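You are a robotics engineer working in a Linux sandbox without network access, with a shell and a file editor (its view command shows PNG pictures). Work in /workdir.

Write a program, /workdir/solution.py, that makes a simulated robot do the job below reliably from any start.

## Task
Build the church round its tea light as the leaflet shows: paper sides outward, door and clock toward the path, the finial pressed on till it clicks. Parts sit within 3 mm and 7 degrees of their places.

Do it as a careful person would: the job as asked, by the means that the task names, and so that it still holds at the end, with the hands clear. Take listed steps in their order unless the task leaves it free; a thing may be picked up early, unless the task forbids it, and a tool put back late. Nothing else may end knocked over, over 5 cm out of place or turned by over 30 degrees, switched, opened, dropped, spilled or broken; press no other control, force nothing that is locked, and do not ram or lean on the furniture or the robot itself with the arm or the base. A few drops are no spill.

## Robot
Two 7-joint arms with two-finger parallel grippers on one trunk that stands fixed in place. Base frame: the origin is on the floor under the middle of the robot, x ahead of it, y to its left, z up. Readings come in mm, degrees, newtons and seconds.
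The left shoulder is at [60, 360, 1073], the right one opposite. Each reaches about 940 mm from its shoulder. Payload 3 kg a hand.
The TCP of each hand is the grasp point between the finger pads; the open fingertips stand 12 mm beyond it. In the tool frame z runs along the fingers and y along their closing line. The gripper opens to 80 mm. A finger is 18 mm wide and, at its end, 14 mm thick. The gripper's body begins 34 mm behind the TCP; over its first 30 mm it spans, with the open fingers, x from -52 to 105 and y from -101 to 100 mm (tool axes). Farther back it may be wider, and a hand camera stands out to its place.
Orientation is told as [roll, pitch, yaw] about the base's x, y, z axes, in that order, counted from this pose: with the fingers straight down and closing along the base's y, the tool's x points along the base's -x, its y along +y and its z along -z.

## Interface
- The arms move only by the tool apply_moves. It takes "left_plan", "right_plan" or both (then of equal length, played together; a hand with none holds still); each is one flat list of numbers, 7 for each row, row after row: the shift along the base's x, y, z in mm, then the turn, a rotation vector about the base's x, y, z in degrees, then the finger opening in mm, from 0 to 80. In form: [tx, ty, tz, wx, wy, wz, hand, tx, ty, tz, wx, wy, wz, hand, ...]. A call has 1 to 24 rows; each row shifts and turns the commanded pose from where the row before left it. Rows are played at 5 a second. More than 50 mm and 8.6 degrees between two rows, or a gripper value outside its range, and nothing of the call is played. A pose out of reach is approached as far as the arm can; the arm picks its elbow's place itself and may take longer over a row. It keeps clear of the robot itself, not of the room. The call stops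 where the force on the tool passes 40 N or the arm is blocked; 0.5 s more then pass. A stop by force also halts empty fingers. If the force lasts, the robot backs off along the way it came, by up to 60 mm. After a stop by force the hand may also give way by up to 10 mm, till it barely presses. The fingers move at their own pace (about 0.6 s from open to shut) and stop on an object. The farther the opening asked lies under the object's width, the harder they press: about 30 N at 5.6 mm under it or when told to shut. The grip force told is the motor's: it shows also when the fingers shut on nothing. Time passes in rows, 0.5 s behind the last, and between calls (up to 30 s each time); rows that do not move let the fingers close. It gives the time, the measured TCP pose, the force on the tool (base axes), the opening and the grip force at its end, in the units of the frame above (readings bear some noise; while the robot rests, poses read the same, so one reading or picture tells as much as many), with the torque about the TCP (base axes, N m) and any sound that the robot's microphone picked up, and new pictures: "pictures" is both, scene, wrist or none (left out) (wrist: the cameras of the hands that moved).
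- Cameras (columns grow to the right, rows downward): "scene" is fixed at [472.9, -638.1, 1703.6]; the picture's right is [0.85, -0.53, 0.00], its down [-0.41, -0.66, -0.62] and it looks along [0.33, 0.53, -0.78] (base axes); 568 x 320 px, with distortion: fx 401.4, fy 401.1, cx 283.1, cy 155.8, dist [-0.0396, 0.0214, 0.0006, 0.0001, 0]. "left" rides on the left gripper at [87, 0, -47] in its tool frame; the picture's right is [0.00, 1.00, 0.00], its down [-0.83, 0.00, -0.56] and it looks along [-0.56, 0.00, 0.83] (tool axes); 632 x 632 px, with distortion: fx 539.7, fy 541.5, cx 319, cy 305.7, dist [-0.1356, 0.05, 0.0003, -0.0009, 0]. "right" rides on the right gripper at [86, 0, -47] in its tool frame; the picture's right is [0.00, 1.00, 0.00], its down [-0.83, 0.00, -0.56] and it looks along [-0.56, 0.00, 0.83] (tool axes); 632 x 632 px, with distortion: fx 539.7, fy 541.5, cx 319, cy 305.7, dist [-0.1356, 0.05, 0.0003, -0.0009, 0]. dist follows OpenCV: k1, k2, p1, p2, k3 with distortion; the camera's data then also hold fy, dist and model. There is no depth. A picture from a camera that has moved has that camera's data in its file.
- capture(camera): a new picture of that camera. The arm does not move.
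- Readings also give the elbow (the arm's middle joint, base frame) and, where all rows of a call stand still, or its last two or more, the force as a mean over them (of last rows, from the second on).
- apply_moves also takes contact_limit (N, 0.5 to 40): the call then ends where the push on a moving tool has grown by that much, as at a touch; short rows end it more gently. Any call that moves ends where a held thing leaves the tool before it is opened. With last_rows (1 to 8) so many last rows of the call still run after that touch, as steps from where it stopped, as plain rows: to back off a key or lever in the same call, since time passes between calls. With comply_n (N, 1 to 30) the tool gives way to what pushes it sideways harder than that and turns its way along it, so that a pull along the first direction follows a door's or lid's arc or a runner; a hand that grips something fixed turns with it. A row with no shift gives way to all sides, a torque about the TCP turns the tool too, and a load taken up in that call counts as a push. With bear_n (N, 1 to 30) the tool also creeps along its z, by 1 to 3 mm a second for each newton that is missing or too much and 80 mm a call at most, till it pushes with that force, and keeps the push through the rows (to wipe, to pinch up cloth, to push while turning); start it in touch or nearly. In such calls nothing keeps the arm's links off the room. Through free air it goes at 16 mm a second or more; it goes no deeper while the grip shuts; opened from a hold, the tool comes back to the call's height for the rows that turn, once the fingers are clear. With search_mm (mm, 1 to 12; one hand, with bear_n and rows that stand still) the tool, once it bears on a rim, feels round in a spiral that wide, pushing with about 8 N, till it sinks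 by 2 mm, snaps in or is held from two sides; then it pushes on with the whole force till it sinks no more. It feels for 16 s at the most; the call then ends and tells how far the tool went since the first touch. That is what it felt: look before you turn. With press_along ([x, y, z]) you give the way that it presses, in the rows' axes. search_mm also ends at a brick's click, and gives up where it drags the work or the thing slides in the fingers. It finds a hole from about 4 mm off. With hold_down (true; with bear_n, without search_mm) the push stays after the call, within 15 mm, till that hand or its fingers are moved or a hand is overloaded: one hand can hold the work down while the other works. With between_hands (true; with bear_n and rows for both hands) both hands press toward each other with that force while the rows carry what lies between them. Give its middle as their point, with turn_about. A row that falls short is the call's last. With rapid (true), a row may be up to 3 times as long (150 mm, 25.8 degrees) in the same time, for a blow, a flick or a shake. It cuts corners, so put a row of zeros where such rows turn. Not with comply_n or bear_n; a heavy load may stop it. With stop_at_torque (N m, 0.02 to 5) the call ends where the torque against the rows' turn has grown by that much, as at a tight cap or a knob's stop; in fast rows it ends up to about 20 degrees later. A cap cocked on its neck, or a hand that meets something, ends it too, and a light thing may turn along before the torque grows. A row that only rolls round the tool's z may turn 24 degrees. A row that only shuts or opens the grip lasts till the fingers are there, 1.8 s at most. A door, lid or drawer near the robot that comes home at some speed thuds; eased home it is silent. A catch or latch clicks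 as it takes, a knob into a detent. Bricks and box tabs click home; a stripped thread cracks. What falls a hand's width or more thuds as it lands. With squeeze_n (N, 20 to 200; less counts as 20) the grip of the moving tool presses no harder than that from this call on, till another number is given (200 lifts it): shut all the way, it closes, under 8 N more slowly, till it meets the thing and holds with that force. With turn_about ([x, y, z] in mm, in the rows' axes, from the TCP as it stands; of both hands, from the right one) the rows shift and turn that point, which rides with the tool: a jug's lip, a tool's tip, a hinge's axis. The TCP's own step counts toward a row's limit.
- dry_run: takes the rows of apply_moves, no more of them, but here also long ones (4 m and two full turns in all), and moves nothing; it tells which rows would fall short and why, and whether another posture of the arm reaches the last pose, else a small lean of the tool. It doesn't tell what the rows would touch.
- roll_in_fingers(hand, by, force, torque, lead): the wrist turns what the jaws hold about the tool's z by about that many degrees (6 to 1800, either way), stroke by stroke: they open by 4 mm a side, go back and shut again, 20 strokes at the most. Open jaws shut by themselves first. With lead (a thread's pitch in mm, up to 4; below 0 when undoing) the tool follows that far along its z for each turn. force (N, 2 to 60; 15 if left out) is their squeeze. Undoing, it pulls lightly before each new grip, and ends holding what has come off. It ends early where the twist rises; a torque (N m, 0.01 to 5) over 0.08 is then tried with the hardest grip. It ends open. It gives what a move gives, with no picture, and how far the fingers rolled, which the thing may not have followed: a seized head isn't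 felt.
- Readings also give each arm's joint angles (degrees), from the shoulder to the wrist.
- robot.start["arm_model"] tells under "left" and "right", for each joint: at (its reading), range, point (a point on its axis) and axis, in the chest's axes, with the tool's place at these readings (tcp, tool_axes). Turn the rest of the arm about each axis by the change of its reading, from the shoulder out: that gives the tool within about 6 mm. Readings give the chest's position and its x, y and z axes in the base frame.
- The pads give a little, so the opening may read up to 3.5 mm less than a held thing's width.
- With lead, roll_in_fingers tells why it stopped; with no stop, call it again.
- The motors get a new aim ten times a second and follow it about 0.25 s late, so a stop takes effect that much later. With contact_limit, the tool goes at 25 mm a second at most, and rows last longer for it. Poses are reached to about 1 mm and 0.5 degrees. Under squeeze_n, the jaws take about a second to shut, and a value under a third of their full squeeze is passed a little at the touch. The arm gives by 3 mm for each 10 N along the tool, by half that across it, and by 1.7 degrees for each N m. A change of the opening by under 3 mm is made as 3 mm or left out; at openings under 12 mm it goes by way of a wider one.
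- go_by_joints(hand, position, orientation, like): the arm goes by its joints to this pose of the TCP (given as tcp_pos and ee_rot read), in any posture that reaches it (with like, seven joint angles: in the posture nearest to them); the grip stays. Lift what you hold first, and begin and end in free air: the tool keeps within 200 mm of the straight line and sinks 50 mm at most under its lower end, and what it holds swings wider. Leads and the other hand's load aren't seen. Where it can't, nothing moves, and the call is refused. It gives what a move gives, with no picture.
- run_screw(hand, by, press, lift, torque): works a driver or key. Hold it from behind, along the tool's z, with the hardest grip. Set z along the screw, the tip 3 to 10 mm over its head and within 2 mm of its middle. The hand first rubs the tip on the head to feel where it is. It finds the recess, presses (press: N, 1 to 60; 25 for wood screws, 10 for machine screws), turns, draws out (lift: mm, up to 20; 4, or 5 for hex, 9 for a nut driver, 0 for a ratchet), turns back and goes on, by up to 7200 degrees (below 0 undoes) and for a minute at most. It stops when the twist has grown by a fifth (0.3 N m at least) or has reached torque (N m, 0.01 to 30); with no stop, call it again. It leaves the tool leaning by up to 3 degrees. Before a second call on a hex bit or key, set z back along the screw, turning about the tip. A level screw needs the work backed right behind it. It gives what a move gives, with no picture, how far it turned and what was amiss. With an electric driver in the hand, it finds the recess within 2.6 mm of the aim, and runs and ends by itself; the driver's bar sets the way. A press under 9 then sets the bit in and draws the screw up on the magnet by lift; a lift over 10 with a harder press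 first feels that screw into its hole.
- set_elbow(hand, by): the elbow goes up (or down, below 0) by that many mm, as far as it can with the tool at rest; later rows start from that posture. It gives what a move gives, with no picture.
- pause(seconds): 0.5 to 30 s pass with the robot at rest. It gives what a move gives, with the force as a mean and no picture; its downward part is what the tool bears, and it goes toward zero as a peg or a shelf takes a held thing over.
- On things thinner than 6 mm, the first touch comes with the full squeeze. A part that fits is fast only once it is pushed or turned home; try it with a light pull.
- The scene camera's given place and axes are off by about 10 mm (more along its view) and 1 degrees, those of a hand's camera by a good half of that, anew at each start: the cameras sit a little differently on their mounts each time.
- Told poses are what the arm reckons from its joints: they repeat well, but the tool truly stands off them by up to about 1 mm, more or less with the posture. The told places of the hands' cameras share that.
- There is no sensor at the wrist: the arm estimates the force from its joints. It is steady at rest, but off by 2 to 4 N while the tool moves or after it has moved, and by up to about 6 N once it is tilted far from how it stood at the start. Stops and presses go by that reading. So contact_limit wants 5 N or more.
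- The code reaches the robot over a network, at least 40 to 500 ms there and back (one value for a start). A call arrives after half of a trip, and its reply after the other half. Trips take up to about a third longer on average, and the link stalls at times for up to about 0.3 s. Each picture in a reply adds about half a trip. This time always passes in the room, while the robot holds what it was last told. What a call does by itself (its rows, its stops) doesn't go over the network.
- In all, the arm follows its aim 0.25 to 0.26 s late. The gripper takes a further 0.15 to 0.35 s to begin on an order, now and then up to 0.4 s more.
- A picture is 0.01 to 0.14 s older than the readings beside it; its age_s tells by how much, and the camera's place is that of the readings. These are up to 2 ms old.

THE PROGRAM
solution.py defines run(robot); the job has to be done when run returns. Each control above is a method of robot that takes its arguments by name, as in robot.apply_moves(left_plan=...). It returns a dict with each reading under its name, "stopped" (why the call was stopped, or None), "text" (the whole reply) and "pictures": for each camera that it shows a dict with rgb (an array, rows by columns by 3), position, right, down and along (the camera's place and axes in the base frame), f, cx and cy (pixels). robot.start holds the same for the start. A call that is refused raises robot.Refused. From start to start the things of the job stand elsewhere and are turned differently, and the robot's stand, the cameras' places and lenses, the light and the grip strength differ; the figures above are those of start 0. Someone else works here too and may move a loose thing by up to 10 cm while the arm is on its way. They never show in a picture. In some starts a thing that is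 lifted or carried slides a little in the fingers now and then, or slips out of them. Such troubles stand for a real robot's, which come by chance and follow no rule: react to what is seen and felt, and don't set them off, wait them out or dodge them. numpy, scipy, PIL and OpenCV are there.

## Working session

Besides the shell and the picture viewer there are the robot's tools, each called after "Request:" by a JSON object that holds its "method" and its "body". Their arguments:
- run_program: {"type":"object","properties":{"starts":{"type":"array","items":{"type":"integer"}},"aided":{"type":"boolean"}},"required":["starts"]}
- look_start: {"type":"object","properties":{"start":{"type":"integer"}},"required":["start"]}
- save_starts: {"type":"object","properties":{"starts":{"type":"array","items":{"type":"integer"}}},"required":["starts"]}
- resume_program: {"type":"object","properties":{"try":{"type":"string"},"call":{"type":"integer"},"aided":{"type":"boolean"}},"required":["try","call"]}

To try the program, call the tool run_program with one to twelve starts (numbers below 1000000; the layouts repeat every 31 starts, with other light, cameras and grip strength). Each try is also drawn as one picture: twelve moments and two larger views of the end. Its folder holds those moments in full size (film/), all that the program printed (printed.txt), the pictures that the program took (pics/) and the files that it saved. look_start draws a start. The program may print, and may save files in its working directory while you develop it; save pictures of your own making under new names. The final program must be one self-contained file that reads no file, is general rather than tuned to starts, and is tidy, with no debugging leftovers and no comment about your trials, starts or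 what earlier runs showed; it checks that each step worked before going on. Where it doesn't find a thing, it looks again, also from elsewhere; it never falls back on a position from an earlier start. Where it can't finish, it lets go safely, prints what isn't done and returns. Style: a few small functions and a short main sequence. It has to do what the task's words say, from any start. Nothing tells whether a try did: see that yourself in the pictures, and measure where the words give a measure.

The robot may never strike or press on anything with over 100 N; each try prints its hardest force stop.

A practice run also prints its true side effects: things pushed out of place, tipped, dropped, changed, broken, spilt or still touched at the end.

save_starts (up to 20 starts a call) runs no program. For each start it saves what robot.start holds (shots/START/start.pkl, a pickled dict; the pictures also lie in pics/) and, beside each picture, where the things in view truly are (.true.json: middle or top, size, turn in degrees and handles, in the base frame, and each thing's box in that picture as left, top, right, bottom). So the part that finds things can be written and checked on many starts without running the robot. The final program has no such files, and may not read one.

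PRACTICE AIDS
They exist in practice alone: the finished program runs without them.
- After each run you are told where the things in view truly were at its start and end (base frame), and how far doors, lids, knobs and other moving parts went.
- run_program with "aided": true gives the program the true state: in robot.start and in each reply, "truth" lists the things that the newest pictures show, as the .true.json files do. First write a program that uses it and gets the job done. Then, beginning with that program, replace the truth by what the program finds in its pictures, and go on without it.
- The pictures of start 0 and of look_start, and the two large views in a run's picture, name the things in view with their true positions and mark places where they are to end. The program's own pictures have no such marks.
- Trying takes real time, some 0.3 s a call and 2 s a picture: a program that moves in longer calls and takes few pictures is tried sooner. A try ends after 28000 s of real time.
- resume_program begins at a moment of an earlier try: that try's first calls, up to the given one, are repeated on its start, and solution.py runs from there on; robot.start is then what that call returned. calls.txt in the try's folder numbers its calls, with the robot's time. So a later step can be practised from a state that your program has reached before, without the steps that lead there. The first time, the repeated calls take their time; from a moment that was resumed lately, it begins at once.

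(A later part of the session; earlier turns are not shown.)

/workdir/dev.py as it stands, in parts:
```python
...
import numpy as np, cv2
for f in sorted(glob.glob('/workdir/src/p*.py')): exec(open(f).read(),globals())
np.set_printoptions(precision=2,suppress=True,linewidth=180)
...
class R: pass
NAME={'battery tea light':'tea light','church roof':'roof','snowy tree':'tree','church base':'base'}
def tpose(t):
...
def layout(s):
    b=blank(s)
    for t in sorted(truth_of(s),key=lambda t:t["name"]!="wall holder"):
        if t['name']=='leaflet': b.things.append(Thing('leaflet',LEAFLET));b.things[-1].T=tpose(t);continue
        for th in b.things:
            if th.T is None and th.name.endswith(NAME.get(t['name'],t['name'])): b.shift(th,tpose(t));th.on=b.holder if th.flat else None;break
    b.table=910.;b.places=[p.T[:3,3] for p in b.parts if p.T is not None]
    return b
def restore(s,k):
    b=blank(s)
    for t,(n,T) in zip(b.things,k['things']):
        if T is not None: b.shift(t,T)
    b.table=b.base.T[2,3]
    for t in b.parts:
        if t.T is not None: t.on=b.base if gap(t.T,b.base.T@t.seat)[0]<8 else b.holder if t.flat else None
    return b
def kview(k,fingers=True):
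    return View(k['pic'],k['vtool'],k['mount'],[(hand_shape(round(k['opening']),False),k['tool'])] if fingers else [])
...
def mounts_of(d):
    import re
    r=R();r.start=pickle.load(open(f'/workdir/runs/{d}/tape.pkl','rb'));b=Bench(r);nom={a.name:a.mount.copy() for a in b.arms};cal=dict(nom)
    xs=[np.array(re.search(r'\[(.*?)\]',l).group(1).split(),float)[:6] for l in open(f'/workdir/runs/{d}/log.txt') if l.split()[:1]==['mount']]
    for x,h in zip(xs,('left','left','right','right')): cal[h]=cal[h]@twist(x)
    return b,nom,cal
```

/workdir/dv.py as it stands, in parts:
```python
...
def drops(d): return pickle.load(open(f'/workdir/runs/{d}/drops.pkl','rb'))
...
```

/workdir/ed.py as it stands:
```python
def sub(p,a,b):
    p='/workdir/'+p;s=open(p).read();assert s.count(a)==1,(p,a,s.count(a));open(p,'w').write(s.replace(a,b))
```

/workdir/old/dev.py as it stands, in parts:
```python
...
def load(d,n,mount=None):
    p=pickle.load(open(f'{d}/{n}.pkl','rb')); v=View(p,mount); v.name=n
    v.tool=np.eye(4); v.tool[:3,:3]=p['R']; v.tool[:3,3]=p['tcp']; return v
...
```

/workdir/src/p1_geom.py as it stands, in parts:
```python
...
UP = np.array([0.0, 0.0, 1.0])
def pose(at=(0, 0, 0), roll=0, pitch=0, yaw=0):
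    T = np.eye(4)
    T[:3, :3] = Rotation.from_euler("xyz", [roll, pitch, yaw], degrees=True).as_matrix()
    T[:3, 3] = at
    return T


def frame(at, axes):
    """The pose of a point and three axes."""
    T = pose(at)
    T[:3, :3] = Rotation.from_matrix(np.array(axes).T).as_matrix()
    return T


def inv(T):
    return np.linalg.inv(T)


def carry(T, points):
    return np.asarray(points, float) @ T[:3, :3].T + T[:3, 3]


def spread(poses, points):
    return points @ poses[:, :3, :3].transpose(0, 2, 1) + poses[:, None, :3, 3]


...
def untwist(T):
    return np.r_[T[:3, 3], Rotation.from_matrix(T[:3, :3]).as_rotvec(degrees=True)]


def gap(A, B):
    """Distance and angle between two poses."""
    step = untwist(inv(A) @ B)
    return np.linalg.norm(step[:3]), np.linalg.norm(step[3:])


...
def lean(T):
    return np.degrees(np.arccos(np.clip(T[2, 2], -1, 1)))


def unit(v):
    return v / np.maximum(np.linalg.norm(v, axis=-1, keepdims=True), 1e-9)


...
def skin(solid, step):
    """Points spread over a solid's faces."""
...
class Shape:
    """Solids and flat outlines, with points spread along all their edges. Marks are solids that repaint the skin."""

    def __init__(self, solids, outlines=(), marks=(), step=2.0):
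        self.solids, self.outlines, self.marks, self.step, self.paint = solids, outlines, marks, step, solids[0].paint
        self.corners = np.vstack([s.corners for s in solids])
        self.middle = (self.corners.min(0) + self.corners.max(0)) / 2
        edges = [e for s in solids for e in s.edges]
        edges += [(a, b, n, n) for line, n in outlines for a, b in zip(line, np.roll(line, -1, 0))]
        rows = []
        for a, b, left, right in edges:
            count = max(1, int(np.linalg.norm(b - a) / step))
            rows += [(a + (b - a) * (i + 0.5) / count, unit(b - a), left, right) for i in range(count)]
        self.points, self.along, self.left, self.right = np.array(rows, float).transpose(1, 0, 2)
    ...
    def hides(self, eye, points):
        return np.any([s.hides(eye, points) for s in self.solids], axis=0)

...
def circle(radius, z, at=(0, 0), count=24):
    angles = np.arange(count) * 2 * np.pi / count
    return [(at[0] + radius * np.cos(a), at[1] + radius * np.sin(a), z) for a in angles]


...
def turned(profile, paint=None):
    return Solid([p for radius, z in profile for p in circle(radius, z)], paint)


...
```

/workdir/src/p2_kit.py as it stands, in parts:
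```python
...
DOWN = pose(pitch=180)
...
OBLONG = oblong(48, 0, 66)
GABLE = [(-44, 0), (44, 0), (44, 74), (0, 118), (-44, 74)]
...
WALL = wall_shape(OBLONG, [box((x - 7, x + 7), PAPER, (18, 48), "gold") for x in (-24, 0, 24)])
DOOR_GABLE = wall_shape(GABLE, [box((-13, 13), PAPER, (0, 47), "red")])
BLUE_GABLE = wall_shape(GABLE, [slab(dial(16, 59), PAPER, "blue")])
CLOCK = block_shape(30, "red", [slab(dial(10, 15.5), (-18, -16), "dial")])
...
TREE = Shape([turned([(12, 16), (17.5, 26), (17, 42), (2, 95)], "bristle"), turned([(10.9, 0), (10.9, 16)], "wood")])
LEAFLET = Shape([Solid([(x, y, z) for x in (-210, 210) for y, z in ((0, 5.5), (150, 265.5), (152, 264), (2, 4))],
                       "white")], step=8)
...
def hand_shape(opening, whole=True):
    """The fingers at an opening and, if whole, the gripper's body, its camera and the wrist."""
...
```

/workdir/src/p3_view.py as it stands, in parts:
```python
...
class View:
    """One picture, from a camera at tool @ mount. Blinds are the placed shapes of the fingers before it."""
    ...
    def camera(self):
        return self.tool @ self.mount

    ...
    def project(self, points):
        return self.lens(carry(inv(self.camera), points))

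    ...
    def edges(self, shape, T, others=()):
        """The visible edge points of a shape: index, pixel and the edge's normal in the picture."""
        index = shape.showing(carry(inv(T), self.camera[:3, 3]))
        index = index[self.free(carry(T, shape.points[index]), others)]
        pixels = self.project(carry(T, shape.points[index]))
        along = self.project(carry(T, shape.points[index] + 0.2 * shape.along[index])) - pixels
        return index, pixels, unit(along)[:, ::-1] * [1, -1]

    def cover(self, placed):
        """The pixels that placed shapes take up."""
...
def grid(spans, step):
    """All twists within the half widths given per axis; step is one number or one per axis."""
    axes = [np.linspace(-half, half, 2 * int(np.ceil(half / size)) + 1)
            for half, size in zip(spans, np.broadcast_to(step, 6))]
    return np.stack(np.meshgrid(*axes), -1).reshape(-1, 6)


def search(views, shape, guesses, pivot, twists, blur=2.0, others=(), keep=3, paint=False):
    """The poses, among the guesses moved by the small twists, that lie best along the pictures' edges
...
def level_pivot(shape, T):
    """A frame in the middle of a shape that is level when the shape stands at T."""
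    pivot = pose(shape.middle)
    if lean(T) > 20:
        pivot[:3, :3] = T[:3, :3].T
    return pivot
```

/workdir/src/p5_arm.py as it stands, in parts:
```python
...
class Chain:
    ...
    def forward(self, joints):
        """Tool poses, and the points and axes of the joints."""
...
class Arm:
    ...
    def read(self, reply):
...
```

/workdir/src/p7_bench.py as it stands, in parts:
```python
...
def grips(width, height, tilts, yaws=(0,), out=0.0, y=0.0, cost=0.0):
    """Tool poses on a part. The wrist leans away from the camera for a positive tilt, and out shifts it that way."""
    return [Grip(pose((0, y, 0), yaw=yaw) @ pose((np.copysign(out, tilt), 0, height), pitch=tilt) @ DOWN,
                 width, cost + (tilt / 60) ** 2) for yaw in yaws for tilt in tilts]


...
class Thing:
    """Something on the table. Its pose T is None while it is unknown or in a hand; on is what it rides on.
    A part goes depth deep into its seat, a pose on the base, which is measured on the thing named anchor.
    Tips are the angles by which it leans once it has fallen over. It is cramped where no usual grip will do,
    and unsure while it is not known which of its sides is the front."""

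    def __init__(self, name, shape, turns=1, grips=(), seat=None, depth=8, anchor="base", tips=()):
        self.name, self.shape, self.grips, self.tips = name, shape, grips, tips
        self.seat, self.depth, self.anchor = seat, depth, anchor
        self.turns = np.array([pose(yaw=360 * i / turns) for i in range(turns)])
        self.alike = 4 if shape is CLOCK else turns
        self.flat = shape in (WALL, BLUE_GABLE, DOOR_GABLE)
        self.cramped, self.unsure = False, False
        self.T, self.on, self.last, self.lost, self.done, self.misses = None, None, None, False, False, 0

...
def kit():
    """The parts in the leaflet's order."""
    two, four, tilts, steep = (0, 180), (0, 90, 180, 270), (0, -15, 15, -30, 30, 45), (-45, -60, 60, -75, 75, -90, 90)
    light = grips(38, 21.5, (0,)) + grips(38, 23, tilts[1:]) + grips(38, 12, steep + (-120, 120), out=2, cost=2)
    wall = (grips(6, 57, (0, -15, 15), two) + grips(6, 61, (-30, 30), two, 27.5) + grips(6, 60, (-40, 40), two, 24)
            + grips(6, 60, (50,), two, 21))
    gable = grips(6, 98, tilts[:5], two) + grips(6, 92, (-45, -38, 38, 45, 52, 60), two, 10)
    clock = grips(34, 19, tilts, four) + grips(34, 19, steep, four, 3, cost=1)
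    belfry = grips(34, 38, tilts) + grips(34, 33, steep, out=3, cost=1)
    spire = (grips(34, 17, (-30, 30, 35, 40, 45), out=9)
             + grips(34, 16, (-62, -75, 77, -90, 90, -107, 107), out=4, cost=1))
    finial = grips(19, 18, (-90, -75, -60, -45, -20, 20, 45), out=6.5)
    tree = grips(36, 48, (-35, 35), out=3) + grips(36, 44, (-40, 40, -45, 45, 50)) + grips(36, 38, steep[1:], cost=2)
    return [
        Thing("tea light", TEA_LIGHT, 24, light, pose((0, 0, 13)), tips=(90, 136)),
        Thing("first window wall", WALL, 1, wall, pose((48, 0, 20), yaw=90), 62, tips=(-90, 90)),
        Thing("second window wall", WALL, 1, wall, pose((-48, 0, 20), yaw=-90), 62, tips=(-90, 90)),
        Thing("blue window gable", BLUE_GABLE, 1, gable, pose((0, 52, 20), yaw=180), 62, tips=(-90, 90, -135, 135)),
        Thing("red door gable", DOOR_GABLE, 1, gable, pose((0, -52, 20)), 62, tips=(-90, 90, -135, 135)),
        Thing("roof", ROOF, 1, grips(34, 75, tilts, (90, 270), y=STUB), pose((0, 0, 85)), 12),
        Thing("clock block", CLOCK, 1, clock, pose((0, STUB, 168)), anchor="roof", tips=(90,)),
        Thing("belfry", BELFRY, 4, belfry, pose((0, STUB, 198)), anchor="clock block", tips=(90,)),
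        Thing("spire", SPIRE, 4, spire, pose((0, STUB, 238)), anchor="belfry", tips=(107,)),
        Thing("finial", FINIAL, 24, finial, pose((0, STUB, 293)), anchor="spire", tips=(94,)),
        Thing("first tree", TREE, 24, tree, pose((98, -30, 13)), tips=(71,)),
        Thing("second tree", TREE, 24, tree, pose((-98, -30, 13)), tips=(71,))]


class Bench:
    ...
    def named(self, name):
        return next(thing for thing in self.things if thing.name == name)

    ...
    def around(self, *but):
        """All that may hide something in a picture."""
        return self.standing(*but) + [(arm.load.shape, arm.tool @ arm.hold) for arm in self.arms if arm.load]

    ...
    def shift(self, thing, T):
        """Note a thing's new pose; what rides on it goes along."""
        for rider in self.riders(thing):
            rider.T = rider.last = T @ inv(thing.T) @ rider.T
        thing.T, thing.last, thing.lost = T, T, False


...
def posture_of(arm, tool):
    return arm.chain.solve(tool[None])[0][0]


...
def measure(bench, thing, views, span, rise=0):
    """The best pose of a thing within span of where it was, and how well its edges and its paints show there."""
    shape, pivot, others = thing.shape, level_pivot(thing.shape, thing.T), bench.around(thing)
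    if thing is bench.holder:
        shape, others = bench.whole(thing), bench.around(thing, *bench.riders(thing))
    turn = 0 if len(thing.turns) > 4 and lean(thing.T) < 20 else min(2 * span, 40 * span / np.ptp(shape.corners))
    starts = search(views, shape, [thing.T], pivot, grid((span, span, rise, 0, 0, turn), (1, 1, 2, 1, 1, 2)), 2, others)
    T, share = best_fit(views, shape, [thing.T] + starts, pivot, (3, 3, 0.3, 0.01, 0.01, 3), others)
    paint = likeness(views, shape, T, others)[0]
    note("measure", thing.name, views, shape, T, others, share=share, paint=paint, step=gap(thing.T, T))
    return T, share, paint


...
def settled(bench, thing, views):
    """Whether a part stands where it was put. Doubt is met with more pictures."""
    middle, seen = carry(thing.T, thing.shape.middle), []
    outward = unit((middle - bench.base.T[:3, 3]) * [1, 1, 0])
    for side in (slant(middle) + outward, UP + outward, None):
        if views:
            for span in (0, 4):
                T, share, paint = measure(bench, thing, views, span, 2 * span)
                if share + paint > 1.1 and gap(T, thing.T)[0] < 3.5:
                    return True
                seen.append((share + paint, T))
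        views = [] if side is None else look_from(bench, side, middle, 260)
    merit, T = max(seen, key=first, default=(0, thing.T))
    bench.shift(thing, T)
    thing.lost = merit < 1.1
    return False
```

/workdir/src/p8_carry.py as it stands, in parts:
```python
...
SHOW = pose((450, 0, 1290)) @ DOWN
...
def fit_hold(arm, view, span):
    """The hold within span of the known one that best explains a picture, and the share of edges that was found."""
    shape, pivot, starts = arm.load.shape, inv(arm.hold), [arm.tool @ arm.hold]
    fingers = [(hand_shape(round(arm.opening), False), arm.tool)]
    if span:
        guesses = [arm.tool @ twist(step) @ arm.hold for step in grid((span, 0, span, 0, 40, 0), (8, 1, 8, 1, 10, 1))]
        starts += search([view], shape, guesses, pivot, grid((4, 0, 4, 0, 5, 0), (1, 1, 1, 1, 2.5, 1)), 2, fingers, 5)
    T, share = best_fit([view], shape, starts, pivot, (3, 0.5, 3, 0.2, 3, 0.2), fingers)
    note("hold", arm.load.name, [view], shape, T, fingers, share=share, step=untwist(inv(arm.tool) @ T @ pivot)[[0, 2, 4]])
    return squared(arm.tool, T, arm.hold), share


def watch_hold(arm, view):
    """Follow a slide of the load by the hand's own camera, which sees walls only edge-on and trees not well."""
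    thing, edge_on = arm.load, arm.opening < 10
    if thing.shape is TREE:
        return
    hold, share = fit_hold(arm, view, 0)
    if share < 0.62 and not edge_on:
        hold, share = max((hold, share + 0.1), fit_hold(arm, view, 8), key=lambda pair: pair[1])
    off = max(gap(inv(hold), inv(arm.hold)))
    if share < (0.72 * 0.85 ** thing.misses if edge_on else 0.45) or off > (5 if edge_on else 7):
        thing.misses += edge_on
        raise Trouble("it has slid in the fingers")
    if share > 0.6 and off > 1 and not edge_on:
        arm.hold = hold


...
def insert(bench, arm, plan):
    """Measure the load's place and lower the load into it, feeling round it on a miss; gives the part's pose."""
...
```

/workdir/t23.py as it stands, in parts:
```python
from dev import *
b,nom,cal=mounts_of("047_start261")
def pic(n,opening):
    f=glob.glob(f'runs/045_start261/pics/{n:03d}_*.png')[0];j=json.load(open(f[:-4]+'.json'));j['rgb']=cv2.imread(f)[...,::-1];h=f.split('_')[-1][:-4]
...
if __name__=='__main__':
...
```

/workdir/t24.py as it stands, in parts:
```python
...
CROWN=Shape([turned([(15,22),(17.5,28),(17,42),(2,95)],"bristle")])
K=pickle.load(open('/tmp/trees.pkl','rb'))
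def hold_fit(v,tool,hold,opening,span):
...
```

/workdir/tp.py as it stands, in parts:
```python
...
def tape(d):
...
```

```bash
cd /workdir && cat > /tmp/e.py <<'EOF'
import sys;sys.path.insert(0,'/workdir')
from ed import sub
sub('src/p1_geom.py','''    """Solids and flat outlines, with points spread along all their edges. Marks are solids that repaint the skin."""

    def __init__(self, solids, outlines=(), marks=(), step=2.0):
        self.solids, self.outlines, self.marks, self.step, self.paint = solids, outlines, marks, step, solids[0].paint
''','''    """Solids and flat outlines, with points spread along all their edges. Marks are solids that repaint the skin;
    veils are solids that only hide it."""

    def __init__(self, solids, outlines=(), marks=(), step=2.0, veils=()):
        self.solids, self.outlines, self.marks, self.step, self.veils = solids, outlines, marks, step, veils
        self.paint = solids[0].paint
''')
sub('src/p1_geom.py','for s in self.solids], axis=0)','for s in (*self.solids, *self.veils)], axis=0)')
sub('src/p2_kit.py','''LEAFLET = ''','''TREE_FOOT = Shape([turned([(11, 0.4), (11, 15.7)], "wood")], step=1, veils=[turned([(15, 22), (17.5, 28), (17, 42)])])
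LEAFLET = ''')
sub('src/p7_bench.py','''    Tips are the angles by which it leans once it has fallen over. It is cramped where no usual grip will do,
    and unsure while it is not known which of its sides is the front."""''','''    Tips are the angles by which it leans once it has fallen over. Its gauge is the part of it that has crisp edges.
    It is cramped where no usual grip will do, and unsure while it is not known which of its sides is the front."""''')
sub('src/p7_bench.py','''        self.alike = 4 if shape is CLOCK else turns
''','''        self.alike = 4 if shape is CLOCK else turns
        self.gauge = TREE_FOOT if shape is TREE else shape
''')
sub('src/p7_bench.py','''pose((98, -30, 13)), tips=(71,))''','''pose((98, -30, 13)), tips=(71, 22, 45))''')
sub('src/p7_bench.py','''pose((-98, -30, 13)), tips=(71,))''','''pose((-98, -30, 13)), tips=(71, 22, 45))''')
sub('src/p7_bench.py','shape, pivot, others = thing.shape, level_pivot(thing.shape, thing.T), bench.around(thing)','shape, pivot, others = thing.gauge, level_pivot(thing.gauge, thing.T), bench.around(thing)')
sub('src/p7_bench.py','''                if share + paint > 1.1 and gap(T, thing.T)[0] < 3.5:
                    return True
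                seen.append((share + paint, T))
''','''                seen.append((1.7 * share if thing.shape is TREE else share + paint, T))
                if seen[-1][0] > 1.1 and gap(T, thing.T)[0] < 3.5:
                    return True
''')
sub('src/p8_carry.py','shape, pivot, starts = arm.load.shape, inv(arm.hold), [arm.tool @ arm.hold]','shape, pivot, starts = arm.load.gauge, inv(arm.hold), [arm.tool @ arm.hold]')
sub('src/p8_carry.py','''        starts += search([view], shape, guesses, pivot, grid((4, 0, 4, 0, 5, 0), (1, 1, 1, 1, 2.5, 1)), 2, fingers, 5)
''','''        twists = grid((4, 0, 4, 0, 5, 0), (1, 1, 1, 1, 2.5, 1))
        starts += search([view], shape, guesses, pivot, twists, 2, fingers, 5, shape is TREE_FOOT)
''')
sub('src/p8_carry.py','''    """Follow a slide of the load by the hand's own camera, which sees walls only edge-on and trees not well."""
    thing, edge_on = arm.load, arm.opening < 10
    if thing.shape is TREE:
        return
''','''    """Follow a slide of the load by the hand's own camera, which sees walls only edge-on and not all trees' feet."""
    thing, edge_on = arm.load, arm.opening < 10
    if thing.shape is TREE and len(view.edges(TREE_FOOT, arm.tool @ arm.hold)[0]) < 70:
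        return
''')
sub('src/p8_carry.py','''    if share > 0.6 and off > 1 and not edge_on:''','''    if share > 0.6 and off > (2.2 if thing.shape is TREE else 1) and not edge_on:''')
EOF
python3 /tmp/e.py && cat > t25.py <<'EOF'
from dev import *
import t23
K=pickle.load(open('/tmp/trees.pkl','rb'))
def arm_of(tool,hold,opening):
    a=R();a.tool,a.hold,a.opening,a.load=tool,hold,opening,kit()[-1];return a
def err(k,T):
    c=[t for t in k['truth'] or [] if t['name']=='snowy tree'];m=carry(T,(0,0,47.5))
    if c: t=min(c,key=lambda t:np.linalg.norm(t['centre']-m));return np.r_[t['centre']-m,t['tilt']-lean(T)].round(1)
n=0;offs=[]
for k in K:
    a=arm_of(k['tool'],k['hold'],k['opening']);v=kview(k,k['when']!='shown')
    if k['when']=='hover':
        if len(v.edges(TREE_FOOT,a.tool@a.hold)[0])<70: continue
        n+=1;h,s=fit_hold(a,v,0);offs.append([s,*gap(inv(h),inv(a.hold)),*gap(h,a.hold)])
        try: watch_hold(a,v)
        except Trouble as e: print(k['run'],e)
        if a.hold is not k['hold']: print(k['run'],'changed',(a.tool@(a.hold-k['hold']))[:3,3],err(k,a.tool@a.hold),err(k,a.tool@k['hold']))
    if k['when']=='shown': h,s=fit_hold(a,v,16);print('shown',k['run'],round(s,2),np.round(gap(h,k['hold']),1),err(k,a.tool@h),err(k,a.tool@k['hold']))
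print(n,np.percentile(offs,[0,50,90,100],axis=0))
g=grips(36,48,(-35,),out=3)[0]
for n in (592,608,647):
    v=t23.pic(n,35);a=arm_of(v.tool,inv(g.pose),35)
    try: watch_hold(a,v);print(n,untwist(g.pose@a.hold))
    except Trouble as e: print(n,e)
v=t23.pic(640,80);arm=t23.b.arms[1];a=arm_of(arm.chain.forward(posture_of(arm,SHOW)[None])[0][0],inv(g.pose),35);h,s=fit_hold(a,v,16);print(s,untwist(g.pose@h))
b=layout(13)
for p in b.parts: b.shift(p,b.base.T@p.seat)
for n,name in((663,'second tree'),(672,'first tree')):
    print(n,[np.round(measure(b,b.named(name),[t23.pic(n,44)],s,2*s)[1:],2) for s in (0,4)],b.named(name).T[:3,3])
EOF
python3 t25.py
```

```text
041_start240 changed [-0.41 -1.5   0.89] [ 0.7  2.1  0.2 -0.7] [ 0.2  0.1  1.1 -0.1]
shown 042_start12 0.86 [0.5 1. ] [ 0.6  0.1 -0.  -0.9] [ 0.3  0.1 -0.5  0.1]
shown 042_start12 0.91 [1.3 2.3] [ 1.4  0.6  0.7 -2.4] [ 1.   0.6 -0.  -0.1]
shown 042_start12 0.88 [1.8 2. ] [ 1.   1.1  0.3 -1.9] [1.  1.1 0.5 0.1]
shown 042_start12 0.88 [0.4 1.1] [ 0.4  0.5  0.5 -1.1] [-0.2  0.5 -0.4 -0. ]
shown 042_start12 0.9 [0.3 1.1] [ 0.3 -0.2  0.1 -0.9] [-0.2 -0.2 -0.3  0.2]
shown 042_start12 0.88 [0.9 1.9] [ 1.4  0.5  0.7 -2. ] [ 1.   0.5 -0.2 -0.1]
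shown 042_start12 0.89 [2.3 2.1] [ 0.9  1.2  0.2 -2.4] [-0.9  1.2  1.3 -0.3]
shown 042_start12 0.89 [0.4 0.4] [ 0.4  0.9 -0.5 -0.6] [ 0.   0.9 -0.3 -0.2]
shown 042_start21 0.9 [1.5 1.7] [ 0.6 -0.4  0.1  1.1] [ 1.2 -0.4 -0.8  2.8]
043_start247 changed [0.45 1.67 0.54] [-0.1 -0.2  0.  -0.5] [ 0.4  1.9  0.6 -0.3]
21 [[0.48 0.19 0.11 0.16 0.11]
 [0.74 0.9  0.79 0.62 0.79]
 [0.82 1.71 1.39 1.52 1.39]
 [0.82 2.32 1.7  2.11 1.7 ]]
592 [-0.76  0.   -2.77  0.   -2.26  0.  ]
608 [-0.43  0.   -3.14  0.   -1.24  0.  ]
647 [-2.31  0.   -5.16  0.    4.92  0.  ]
0.98 [-2.19  0.   -4.62  0.    2.01  0.  ]
663 [array([0.28, 0.84]), array([0.71, 0.68])] [622.  66. 923.]
672 [array([0.94, 0.97]), array([0.95, 0.81])] [ 622. -130.  923.]
```

```bash
cd /workdir && python3 - <<'EOF'
import sys;sys.path.insert(0,'/workdir')
from ed import sub
sub('src/p7_bench.py','seen.append((1.7 * share if thing.shape is TREE else share + paint, T))','seen.append((share + paint - 0.4 * (thing.shape is TREE), T))')
EOF
cat > t26.py <<'EOF'
# dataset of dropped things: the pictures that followed each slip
from dev import *
import re,os
out=[]
for d in sorted(glob.glob('runs/0[34]*/tape.pkl')):
    d=d.split('/')[1]
    if d[:3]<'034': continue
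    log=open(f'runs/{d}/log.txt').read()
    ev=[(m.group(1),int(m.group(2))) for m in re.finditer(r'TROUBLE ([a-z ]+) (\d+) it slipped',log)]
    ev=[e for e in ev if any(w in e[0] for w in('wall','gable','roof'))]
    if not ev or not os.path.exists(f'runs/{d}/kept.pkl') or log.count('mount')!=4: continue
    b,nom,cal=mounts_of(d);kept=pickle.load(open(f'runs/{d}/kept.pkl','rb'))
    for k in kept: cal[k['arm']]=k['mount'] if k['when']!='shown' else cal[k['arm']]
    f=open(f'runs/{d}/tape.pkl','rb');pickle.load(f);n=0;pics=[];pos={}
    while True:
        try: kk,r=pickle.load(f)
        except Exception: break
        if r is None: continue
        n+=1;pos[n]={h:r[h+'_tcp_pos'] for h in('left','right')}
        for h,p in (r.get('pictures') or {}).items():
            if h in cal: pics.append((n,h,p,pose(r[h+'_tcp_pos'],*r[h+'_ee_rot'])@DOWN,r[h+'_opening'],r.get('truth')))
    for name,at in ev:
        before=[p for p in pics if p[0]<at][-1];k=[k for k in kept if np.allclose(k['vtool'],before[3],atol=.01)]
        after=[p for p in pics if p[0]>at][:5]
        if not k or len(after)<3 or not after[0][5]: continue
        out.append(dict(run=d,name=name,at=at,things=k[0]['things'],last=pos[at][before[1]],views=[(p,tool,cal[h],o) for _,h,p,tool,o,_ in after],truth=[t for p in after[:3] for t in p[5] if 'tilt' in t]))
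pickle.dump(out,open('/tmp/drops.pkl','wb'));print(len(out),collections.Counter((o['run'][:3],o['name'].split()[-1]) for o in out))
EOF
time python3 t26.py; ls -la /tmp/drops.pkl; python3 - <<'EOF'
import pickle
o=pickle.load(open('/tmp/drops.pkl','rb'));print(o[0]['truth'][0],len(o[0]['things']))
EOF
```

```text
43 Counter({('044', 'wall'): 11, ('044', 'gable'): 10, ('038', 'gable'): 7, ('038', 'wall'): 5, ('042', 'roof'): 4, ('034', 'roof'): 3, ('034', 'gable'): 1, ('041', 'roof'): 1, ('047', 'wall'): 1})
-rw-r--r-- 1 agent agent 255800986 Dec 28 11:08 /tmp/drops.pkl
{'name': 'church base', 'centre': [652.0, -32.0, 951.0], 'size': [240.0, 150.0, 82.0], 'yaw': -90.0, 'tilt': 0, 'foot_top_z': [910.0, 992.0]} 16
real	0m3.807s
user	0m1.588s
sys	0m2.273s
```

```bash
cd /workdir && cat > f5.py <<'EOF'
def strokes(view):
    """The straight edges in a picture, each as the sight lines of its two ends."""
    image = (np.sqrt(view.rgb[..., 1:].mean(2) + 10) * 15.5).astype(np.uint8)
    ends = cv2.createLineSegmentDetector().detect(image)[0].reshape(-1, 2, 2)
    return view.rays(ends[np.linalg.norm(ends[:, 0] - ends[:, 1], axis=1) > 24]).reshape(-1, 2, 3)


def news(view, others):
    """A picture's grain without the edges of the known things."""
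    known = view.cover(view.blinds)
    for i, (shape, T) in enumerate(others):
        for x, y in np.rint(view.edges(shape, T, others[:i] + others[i + 1:])[1]).astype(int).tolist():
            cv2.circle(known, (x, y), 3, 1, -1)
    return view.grain(2) * (1 - known[..., None])


def support(view, grain, starts, ends):
    """The length, in pixels, over which the grain runs along straight lines in space."""
    a, b = (view.project(points.reshape(-1, 3)).astype(np.float32) for points in (starts, ends))
    (x, y), total = (b - a).T, 0
    for share in np.linspace(0.05, 0.95, 8):
        column, row = np.rint(a + share * (b - a)).clip(0, view.size - 1).astype(int).T
        total += grain[row, column]
    return ((total[:, 0] * (y * y - x * x) - total[:, 1] * 2 * x * y) / (8 * np.hypot(x, y) + 1)).reshape(starts.shape[:-1])


def new_edges(views, grains, centre, radius):
    """The clearest straight edges in space near centre, a point on the table, that no known thing accounts for."""
    seen, found = [(view.camera[:3, 3], strokes(view)) for view in views], [np.zeros((0, 2, 3))]
    for (eye, rays), (other, lines) in itertools.permutations(seen, 2):
        normals = unit(np.cross(lines[:, 0], lines[:, 1]))
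        ends = eye + rays[:, None] * ((normals @ (other - eye))[:, None] / (rays @ normals.T + 1e-9).transpose(0, 2, 1))[..., None]
        good = (np.linalg.norm((ends - centre)[..., :2], axis=3) < radius + 70).all(2)
        good &= (abs(ends[..., 2] - centre[2] - 95) < 98).all(2)
        good &= abs(np.linalg.norm(ends[:, :, 0] - ends[:, :, 1], axis=2) - 60) < 42
        good &= abs(unit(np.cross(rays[:, 0], rays[:, 1])) @ normals.T) < 0.97
        found.append(ends[good])
    ends = np.vstack(found)
    each = np.array([support(view, grain, ends[:, 0], ends[:, 1]) for view, grain in zip(views, grains)])
    score, best = each.clip(0).sum(0) + each.min(0), []
    while len(best) < 30 and score.max(initial=0) > 0:
        best.append(ends[score.argmax()])
        score[np.minimum(*(abs(ends - line).max((1, 2)) for line in (best[-1], best[-1][::-1]))) < 5] = 0
    return best


def plate_guesses(views, shape, centre, radius, others):
    """The likeliest poses of a wall, leaning anyhow, that has one of its corners at an end of a new edge."""
    grains, outline = [news(view, others) for view in views], np.array([(x, 0, z) for x, z in OUTLINES[shape]], float)
    sides = [(corner + (0, -3, 0), unit(outline[(i + step) % len(outline)] - corner)) for i, corner in enumerate(outline) for step in (-1, 1)]
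    hinges = [inv(frame(corner, [np.cross((0, 1, 0), way), (0, 1, 0), way])) for corner, way in sides]
    swings = np.array([pose(yaw=yaw) for yaw in range(0, 360, 4)])[:, None] @ np.array(hinges)
    found = []
    for line in new_edges(views, grains, centre, radius):
        for a, b in (line, line[::-1]):
            way = unit(b - a)
            across = unit(np.cross(way, UP + 0.01))
            poses = (frame(a, [across, np.cross(way, across), way]) @ swings).reshape(-1, 4, 4)
            corners = spread(poses, outline)
            poses, corners, score = *(x[corners[..., 2].min(1) > centre[2] - 4] for x in (poses, corners)), 0
            for view, grain in zip(views, grains):
                side = np.sign(((view.camera[:3, 3] - corners[:, 0]) * poses[:, :3, 1]).sum(1))
                face = corners + 3 * (side[:, None] * poses[:, :3, 1])[:, None]
                score += support(view, grain, face, np.roll(face, 1, 1)).sum(1)
            found += [(score[i], poses[i]) for i in score.argsort()[-3:]]
    guesses = []
    for _, T in sorted(found, key=first, reverse=True):
        corners = carry(T, outline)
        if all(np.linalg.norm(corners[:, None] - carry(other, outline), axis=2).min(1).max() > 8 for other in guesses):
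            guesses.append(T)
    return guesses[:10]
EOF
cat > t27.py <<'EOF'
from dev import *
import itertools
OUTLINES={WALL:OBLONG,BLUE_GABLE:GABLE,DOOR_GABLE:GABLE}
exec(open('f5.py').read())
D=[o for o in pickle.load(open('/tmp/drops.pkl','rb')) if o['name']!='roof']
def setup(o):
    b=restore(int(o['run'].split('start')[1]),dict(things=[x for x in o['things'] if x[0]!='leaflet']));p=b.named(o['name']);p.T=None
    views=[View(pic,tool,m,[(hand_shape(round(op),False),tool)]) for pic,tool,m,op in o['views']]
    want='window wall' if 'wall' in o['name'] else o['name'];c=[t for t in o['truth'] if t['name']==want]
    twin=[carry(q.T,q.shape.middle) for q in b.parts if q.shape is p.shape and q.T is not None]
    t=max(c,key=lambda t:min([np.linalg.norm(t['centre']-m) for m in twin],default=0)) if c else None
    if t and twin and np.linalg.norm(t['centre']-twin[0])<8: t=None
    return b,p,views,t
if __name__=='__main__':
    for i,o in enumerate(D):
        if len(sys.argv)>1 and str(i) not in sys.argv[1:]: continue
        b,p,views,t=setup(o);t0=time.time();centre=np.r_[o['last'][:2],910];others=b.around()
        G=plate_guesses(views[:3],p.shape,centre,160,others)
        e=[round(np.linalg.norm(carry(T,p.shape.middle)-t['centre'])) for T in G] if t else None
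        print(i,o['run'],o['name'][:6],t and (np.round(t['centre']-centre).astype(int).tolist(),t['tilt']),e,round(time.time()-t0,1),flush=True)
EOF
python3 t27.py
```

```text
0 034_start10 red do ([1, 1, 65], 0) [194, 177, 176, 174, 188, 192, 169, 17, 3, 188] 0.8
1 038_start1 first  ([-484, -361, -907], 90) [1140, 1169, 1130, 1144, 1156, 1148, 1150, 1161, 1158, 1157] 0.7
2 038_start1 red do ([2, 6, 65], 0) [4, 17, 92, 70, 238, 217, 60, 65, 94, 220] 0.8
3 038_start2 first  ([-2, -28, 39], 0) [192, 205, 152, 6, 47, 192, 159, 226, 213, 5] 0.6
4 038_start2 blue w ([11, -28, 44], 46) [2, 172, 139, 169, 125, 149, 201, 149, 168, 172] 0.8
5 038_start4 first  ([-8, -26, 39], 0) [187, 18, 183, 4, 191, 235, 165, 226, 235, 162] 0.7
6 038_start4 blue w ([74, 142, 44], 90) [296, 222, 3, 338, 295, 314, 259, 182, 274, 313] 0.8
7 038_start5 blue w ([146, -65, 39], 90) [1, 7, 118, 94, 118, 94, 93, 118, 118, 132] 0.8
8 038_start5 red do ([-861, -1213, -907], 90) [1804, 1813, 1827, 1833, 1728, 1841, 1822, 1840, 1800, 1785] 0.9
9 038_start6 second ([-160, -13, -877], 0) [909, 946, 914, 908, 939, 911, 910, 911, 914, 917] 0.6
10 038_start6 red do ([0, -3, 65], 0) [226, 223, 222, 122, 132, 222, 125, 129, 204, 205] 0.8
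11 038_start7 second ([-32, 20, 18], 117) [0, 186, 91, 8, 86, 105, 113, 84, 12, 99] 0.6
12 038_start7 blue w ([121, -67, 3], 90) [1, 122, 129, 254, 126, 19, 54, 258, 56, 58] 0.8
13 044_start0 second ([11, 24, 39], 0) [183, 18, 201, 189, 1, 196, 199, 24, 22, 202] 0.7
14 044_start0 blue w ([-22, -21, 114], 43) [195, 192, 190, 195, 168, 171, 179, 166, 177, 2] 0.9
15 044_start0 red do ([-1, -6, 65], 0) [5, 94, 19, 10, 15, 9, 57, 94, 44, 41] 0.8
16 044_start10 first  ([18, -43, 23], 90) [3, 3, 6, 221, 211, 205, 224, 169, 225, 231] 0.7
17 044_start10 second ([-25, 51, 16], 98) [2, 97, 95, 105, 209, 207, 107, 103, 111, 102] 0.7
18 044_start10 blue w ([-4, 15, 77], 0) [1, 1, 65, 119, 111, 60, 156, 126, 10, 156] 0.8
19 044_start11 first  ([-69, 26, 19], 93) [1, 5, 3, 6, 6, 14, 132, 100, 121, 129] 0.7
20 044_start11 second ([-63, -74, 19], 93) [1, 2, 128, 123, 118, 130, 119, 251, 107, 166] 0.7
21 044_start11 red do ([57, 294, 44], 90) [296, 301, 303, 292, 294, 299, 302, 181, 174, 193] 0.8
22 044_start12 second ([60, -14, 53], 0) [179, 231, 196, 200, 207, 242, 158, 197, 222, 159] 0.8
23 044_start12 blue w ([9, -4, 77], 8) [130, 124, 124, 121, 112, 126, 133, 137, 118, 126] 0.8
24 044_start13 first  ([-6, -1, 51], 0) [3, 186, 139, 137, 7, 144, 138, 136, 13, 144] 0.8
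25 044_start13 second ([-8, 13, 53], 0) [0, 138, 150, 140, 151, 153, 141, 148, 104, 143] 0.7
26 044_start13 blue w ([-45, 11, 77], 8) [111, 174, 113, 112, 91, 131, 156, 124, 133, 161] 0.8
27 044_start3 second ([-2, 40, 51], 0) [220, 180, 178, 179, 196, 186, 194, 172, 181, 178] 0.7
28 044_start3 blue w ([-6, -32, 108], 70) [208, 247, 203, 241, 200, 4, 248, 231, 237, 230] 0.9
29 044_start3 red do ([6, -10, 115], 54) [176, 153, 161, 152, 166, 189, 154, 151, 163, 178] 1.0
30 044_start8 first  ([1, -20, 21], 90) [1, 138, 141, 139, 223, 213, 225, 222, 172, 170] 0.7
31 044_start9 first  ([31, -138, 23], 90) [235, 2, 223, 272, 275, 256, 277, 250, 275, 223] 0.7
32 044_start9 blue w ([45, 111, 42], 135) [304, 151, 164, 150, 176, 122, 152, 181, 162, 150] 0.9
33 044_start9 red do ([-265, -87, -907], 90) [1091, 1083, 1094, 1089, 1022, 1080, 997, 1063, 1071, 1002] 0.8
34 047_start261 first  ([18, -11, 43], 45) [269, 265, 267, 262, 267, 266, 274, 2, 288, 265] 0.7
```

```bash
cd /workdir && wc -l src/*.py && cat f5.py && cat t27.py
```

```text
   215 src/p1_geom.py
    84 src/p2_kit.py
   214 src/p3_view.py
   180 src/p4_find.py
   187 src/p5_arm.py
   114 src/p6_plan.py
   500 src/p7_bench.py
   376 src/p8_carry.py
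   107 src/p9_main.py
  1977 total
def strokes(view):
    """The straight edges in a picture, each as the sight lines of its two ends."""
    image = (np.sqrt(view.rgb[..., 1:].mean(2) + 10) * 15.5).astype(np.uint8)
    ends = cv2.createLineSegmentDetector().detect(image)[0].reshape(-1, 2, 2)
    return view.rays(ends[np.linalg.norm(ends[:, 0] - ends[:, 1], axis=1) > 24]).reshape(-1, 2, 3)


def news(view, others):
    """A picture's grain without the edges of the known things."""
    known = view.cover(view.blinds)
    for i, (shape, T) in enumerate(others):
        for x, y in np.rint(view.edges(shape, T, others[:i] + others[i + 1:])[1]).astype(int).tolist():
            cv2.circle(known, (x, y), 3, 1, -1)
    return view.grain(2) * (1 - known[..., None])


def support(view, grain, starts, ends):
    """The length, in pixels, over which the grain runs along straight lines in space."""
    a, b = (view.project(points.reshape(-1, 3)).astype(np.float32) for points in (starts, ends))
    (x, y), total = (b - a).T, 0
    for share in np.linspace(0.05, 0.95, 8):
        column, row = np.rint(a + share * (b - a)).clip(0, view.size - 1).astype(int).T
        total += grain[row, column]
    return ((total[:, 0] * (y * y - x * x) - total[:, 1] * 2 * x * y) / (8 * np.hypot(x, y) + 1)).reshape(starts.shape[:-1])


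def new_edges(views, grains, centre, radius):
    """The clearest straight edges in space near centre, a point on the table, that no known thing accounts for."""
    seen, found = [(view.camera[:3, 3], strokes(view)) for view in views], [np.zeros((0, 2, 3))]
    for (eye, rays), (other, lines) in itertools.permutations(seen, 2):
        normals = unit(np.cross(lines[:, 0], lines[:, 1]))
        ends = eye + rays[:, None] * ((normals @ (other - eye))[:, None] / (rays @ normals.T + 1e-9).transpose(0, 2, 1))[..., None]
        good = (np.linalg.norm((ends - centre)[..., :2], axis=3) < radius + 70).all(2)
        good &= (abs(ends[..., 2] - centre[2] - 95) < 98).all(2)
        good &= abs(np.linalg.norm(ends[:, :, 0] - ends[:, :, 1], axis=2) - 60) < 42
        good &= abs(unit(np.cross(rays[:, 0], rays[:, 1])) @ normals.T) < 0.97
        found.append(ends[good])
    ends = np.vstack(found)
    each = np.array([support(view, grain, ends[:, 0], ends[:, 1]) for view, grain in zip(views, grains)])
    score, best = each.clip(0).sum(0) + each.min(0), []
    while len(best) < 30 and score.max(initial=0) > 0:
        best.append(ends[score.argmax()])
        score[np.minimum(*(abs(ends - line).max((1, 2)) for line in (best[-1], best[-1][::-1]))) < 5] = 0
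    return best


def plate_guesses(views, shape, centre, radius, others):
    """The likeliest poses of a wall, leaning anyhow, that has one of its corners at an end of a new edge."""
    grains, outline = [news(view, others) for view in views], np.array([(x, 0, z) for x, z in OUTLINES[shape]], float)
    sides = [(corner + (0, -3, 0), unit(outline[(i + step) % len(outline)] - corner)) for i, corner in enumerate(outline) for step in (-1, 1)]
    hinges = [inv(frame(corner, [np.cross((0, 1, 0), way), (0, 1, 0), way])) for corner, way in sides]
    swings = np.array([pose(yaw=yaw) for yaw in range(0, 360, 4)])[:, None] @ np.array(hinges)
    found = []
    for line in new_edges(views, grains, centre, radius):
        for a, b in (line, line[::-1]):
            way = unit(b - a)
            across = unit(np.cross(way, UP + 0.01))
            poses = (frame(a, [across, np.cross(way, across), way]) @ swings).reshape(-1, 4, 4)
            corners = spread(poses, outline)
            poses, corners, score = *(x[corners[..., 2].min(1) > centre[2] - 4] for x in (poses, corners)), 0
            for view, grain in zip(views, grains):
                side = np.sign(((view.camera[:3, 3] - corners[:, 0]) * poses[:, :3, 1]).sum(1))
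                face = corners + 3 * (side[:, None] * poses[:, :3, 1])[:, None]
                score += support(view, grain, face, np.roll(face, 1, 1)).sum(1)
            found += [(score[i], poses[i]) for i in score.argsort()[-3:]]
    guesses = []
    for _, T in sorted(found, key=first, reverse=True):
        corners = carry(T, outline)
        if all(np.linalg.norm(corners[:, None] - carry(other, outline), axis=2).min(1).max() > 8 for other in guesses):
            guesses.append(T)
    return guesses[:10]
from dev import *
import itertools
OUTLINES={WALL:OBLONG,BLUE_GABLE:GABLE,DOOR_GABLE:GABLE}
exec(open('f5.py').read())
D=[o for o in pickle.load(open('/tmp/drops.pkl','rb')) if o['name']!='roof']
def setup(o):
    b=restore(int(o['run'].split('start')[1]),dict(things=[x for x in o['things'] if x[0]!='leaflet']));p=b.named(o['name']);p.T=None
    views=[View(pic,tool,m,[(hand_shape(round(op),False),tool)]) for pic,tool,m,op in o['views']]
    want='window wall' if 'wall' in o['name'] else o['name'];c=[t for t in o['truth'] if t['name']==want]
    twin=[carry(q.T,q.shape.middle) for q in b.parts if q.shape is p.shape and q.T is not None]
    t=max(c,key=lambda t:min([np.linalg.norm(t['centre']-m) for m in twin],default=0)) if c else None
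    if t and twin and np.linalg.norm(t['centre']-twin[0])<8: t=None
    return b,p,views,t
if __name__=='__main__':
    for i,o in enumerate(D):
        if len(sys.argv)>1 and str(i) not in sys.argv[1:]: continue
        b,p,views,t=setup(o);t0=time.time();centre=np.r_[o['last'][:2],910];others=b.around()
        G=plate_guesses(views[:3],p.shape,centre,160,others)
        e=[round(np.linalg.norm(carry(T,p.shape.middle)-t['centre'])) for T in G] if t else None
        print(i,o['run'],o['name'][:6],t and (np.round(t['centre']-centre).astype(int).tolist(),t['tilt']),e,round(time.time()-t0,1),flush=True)
```

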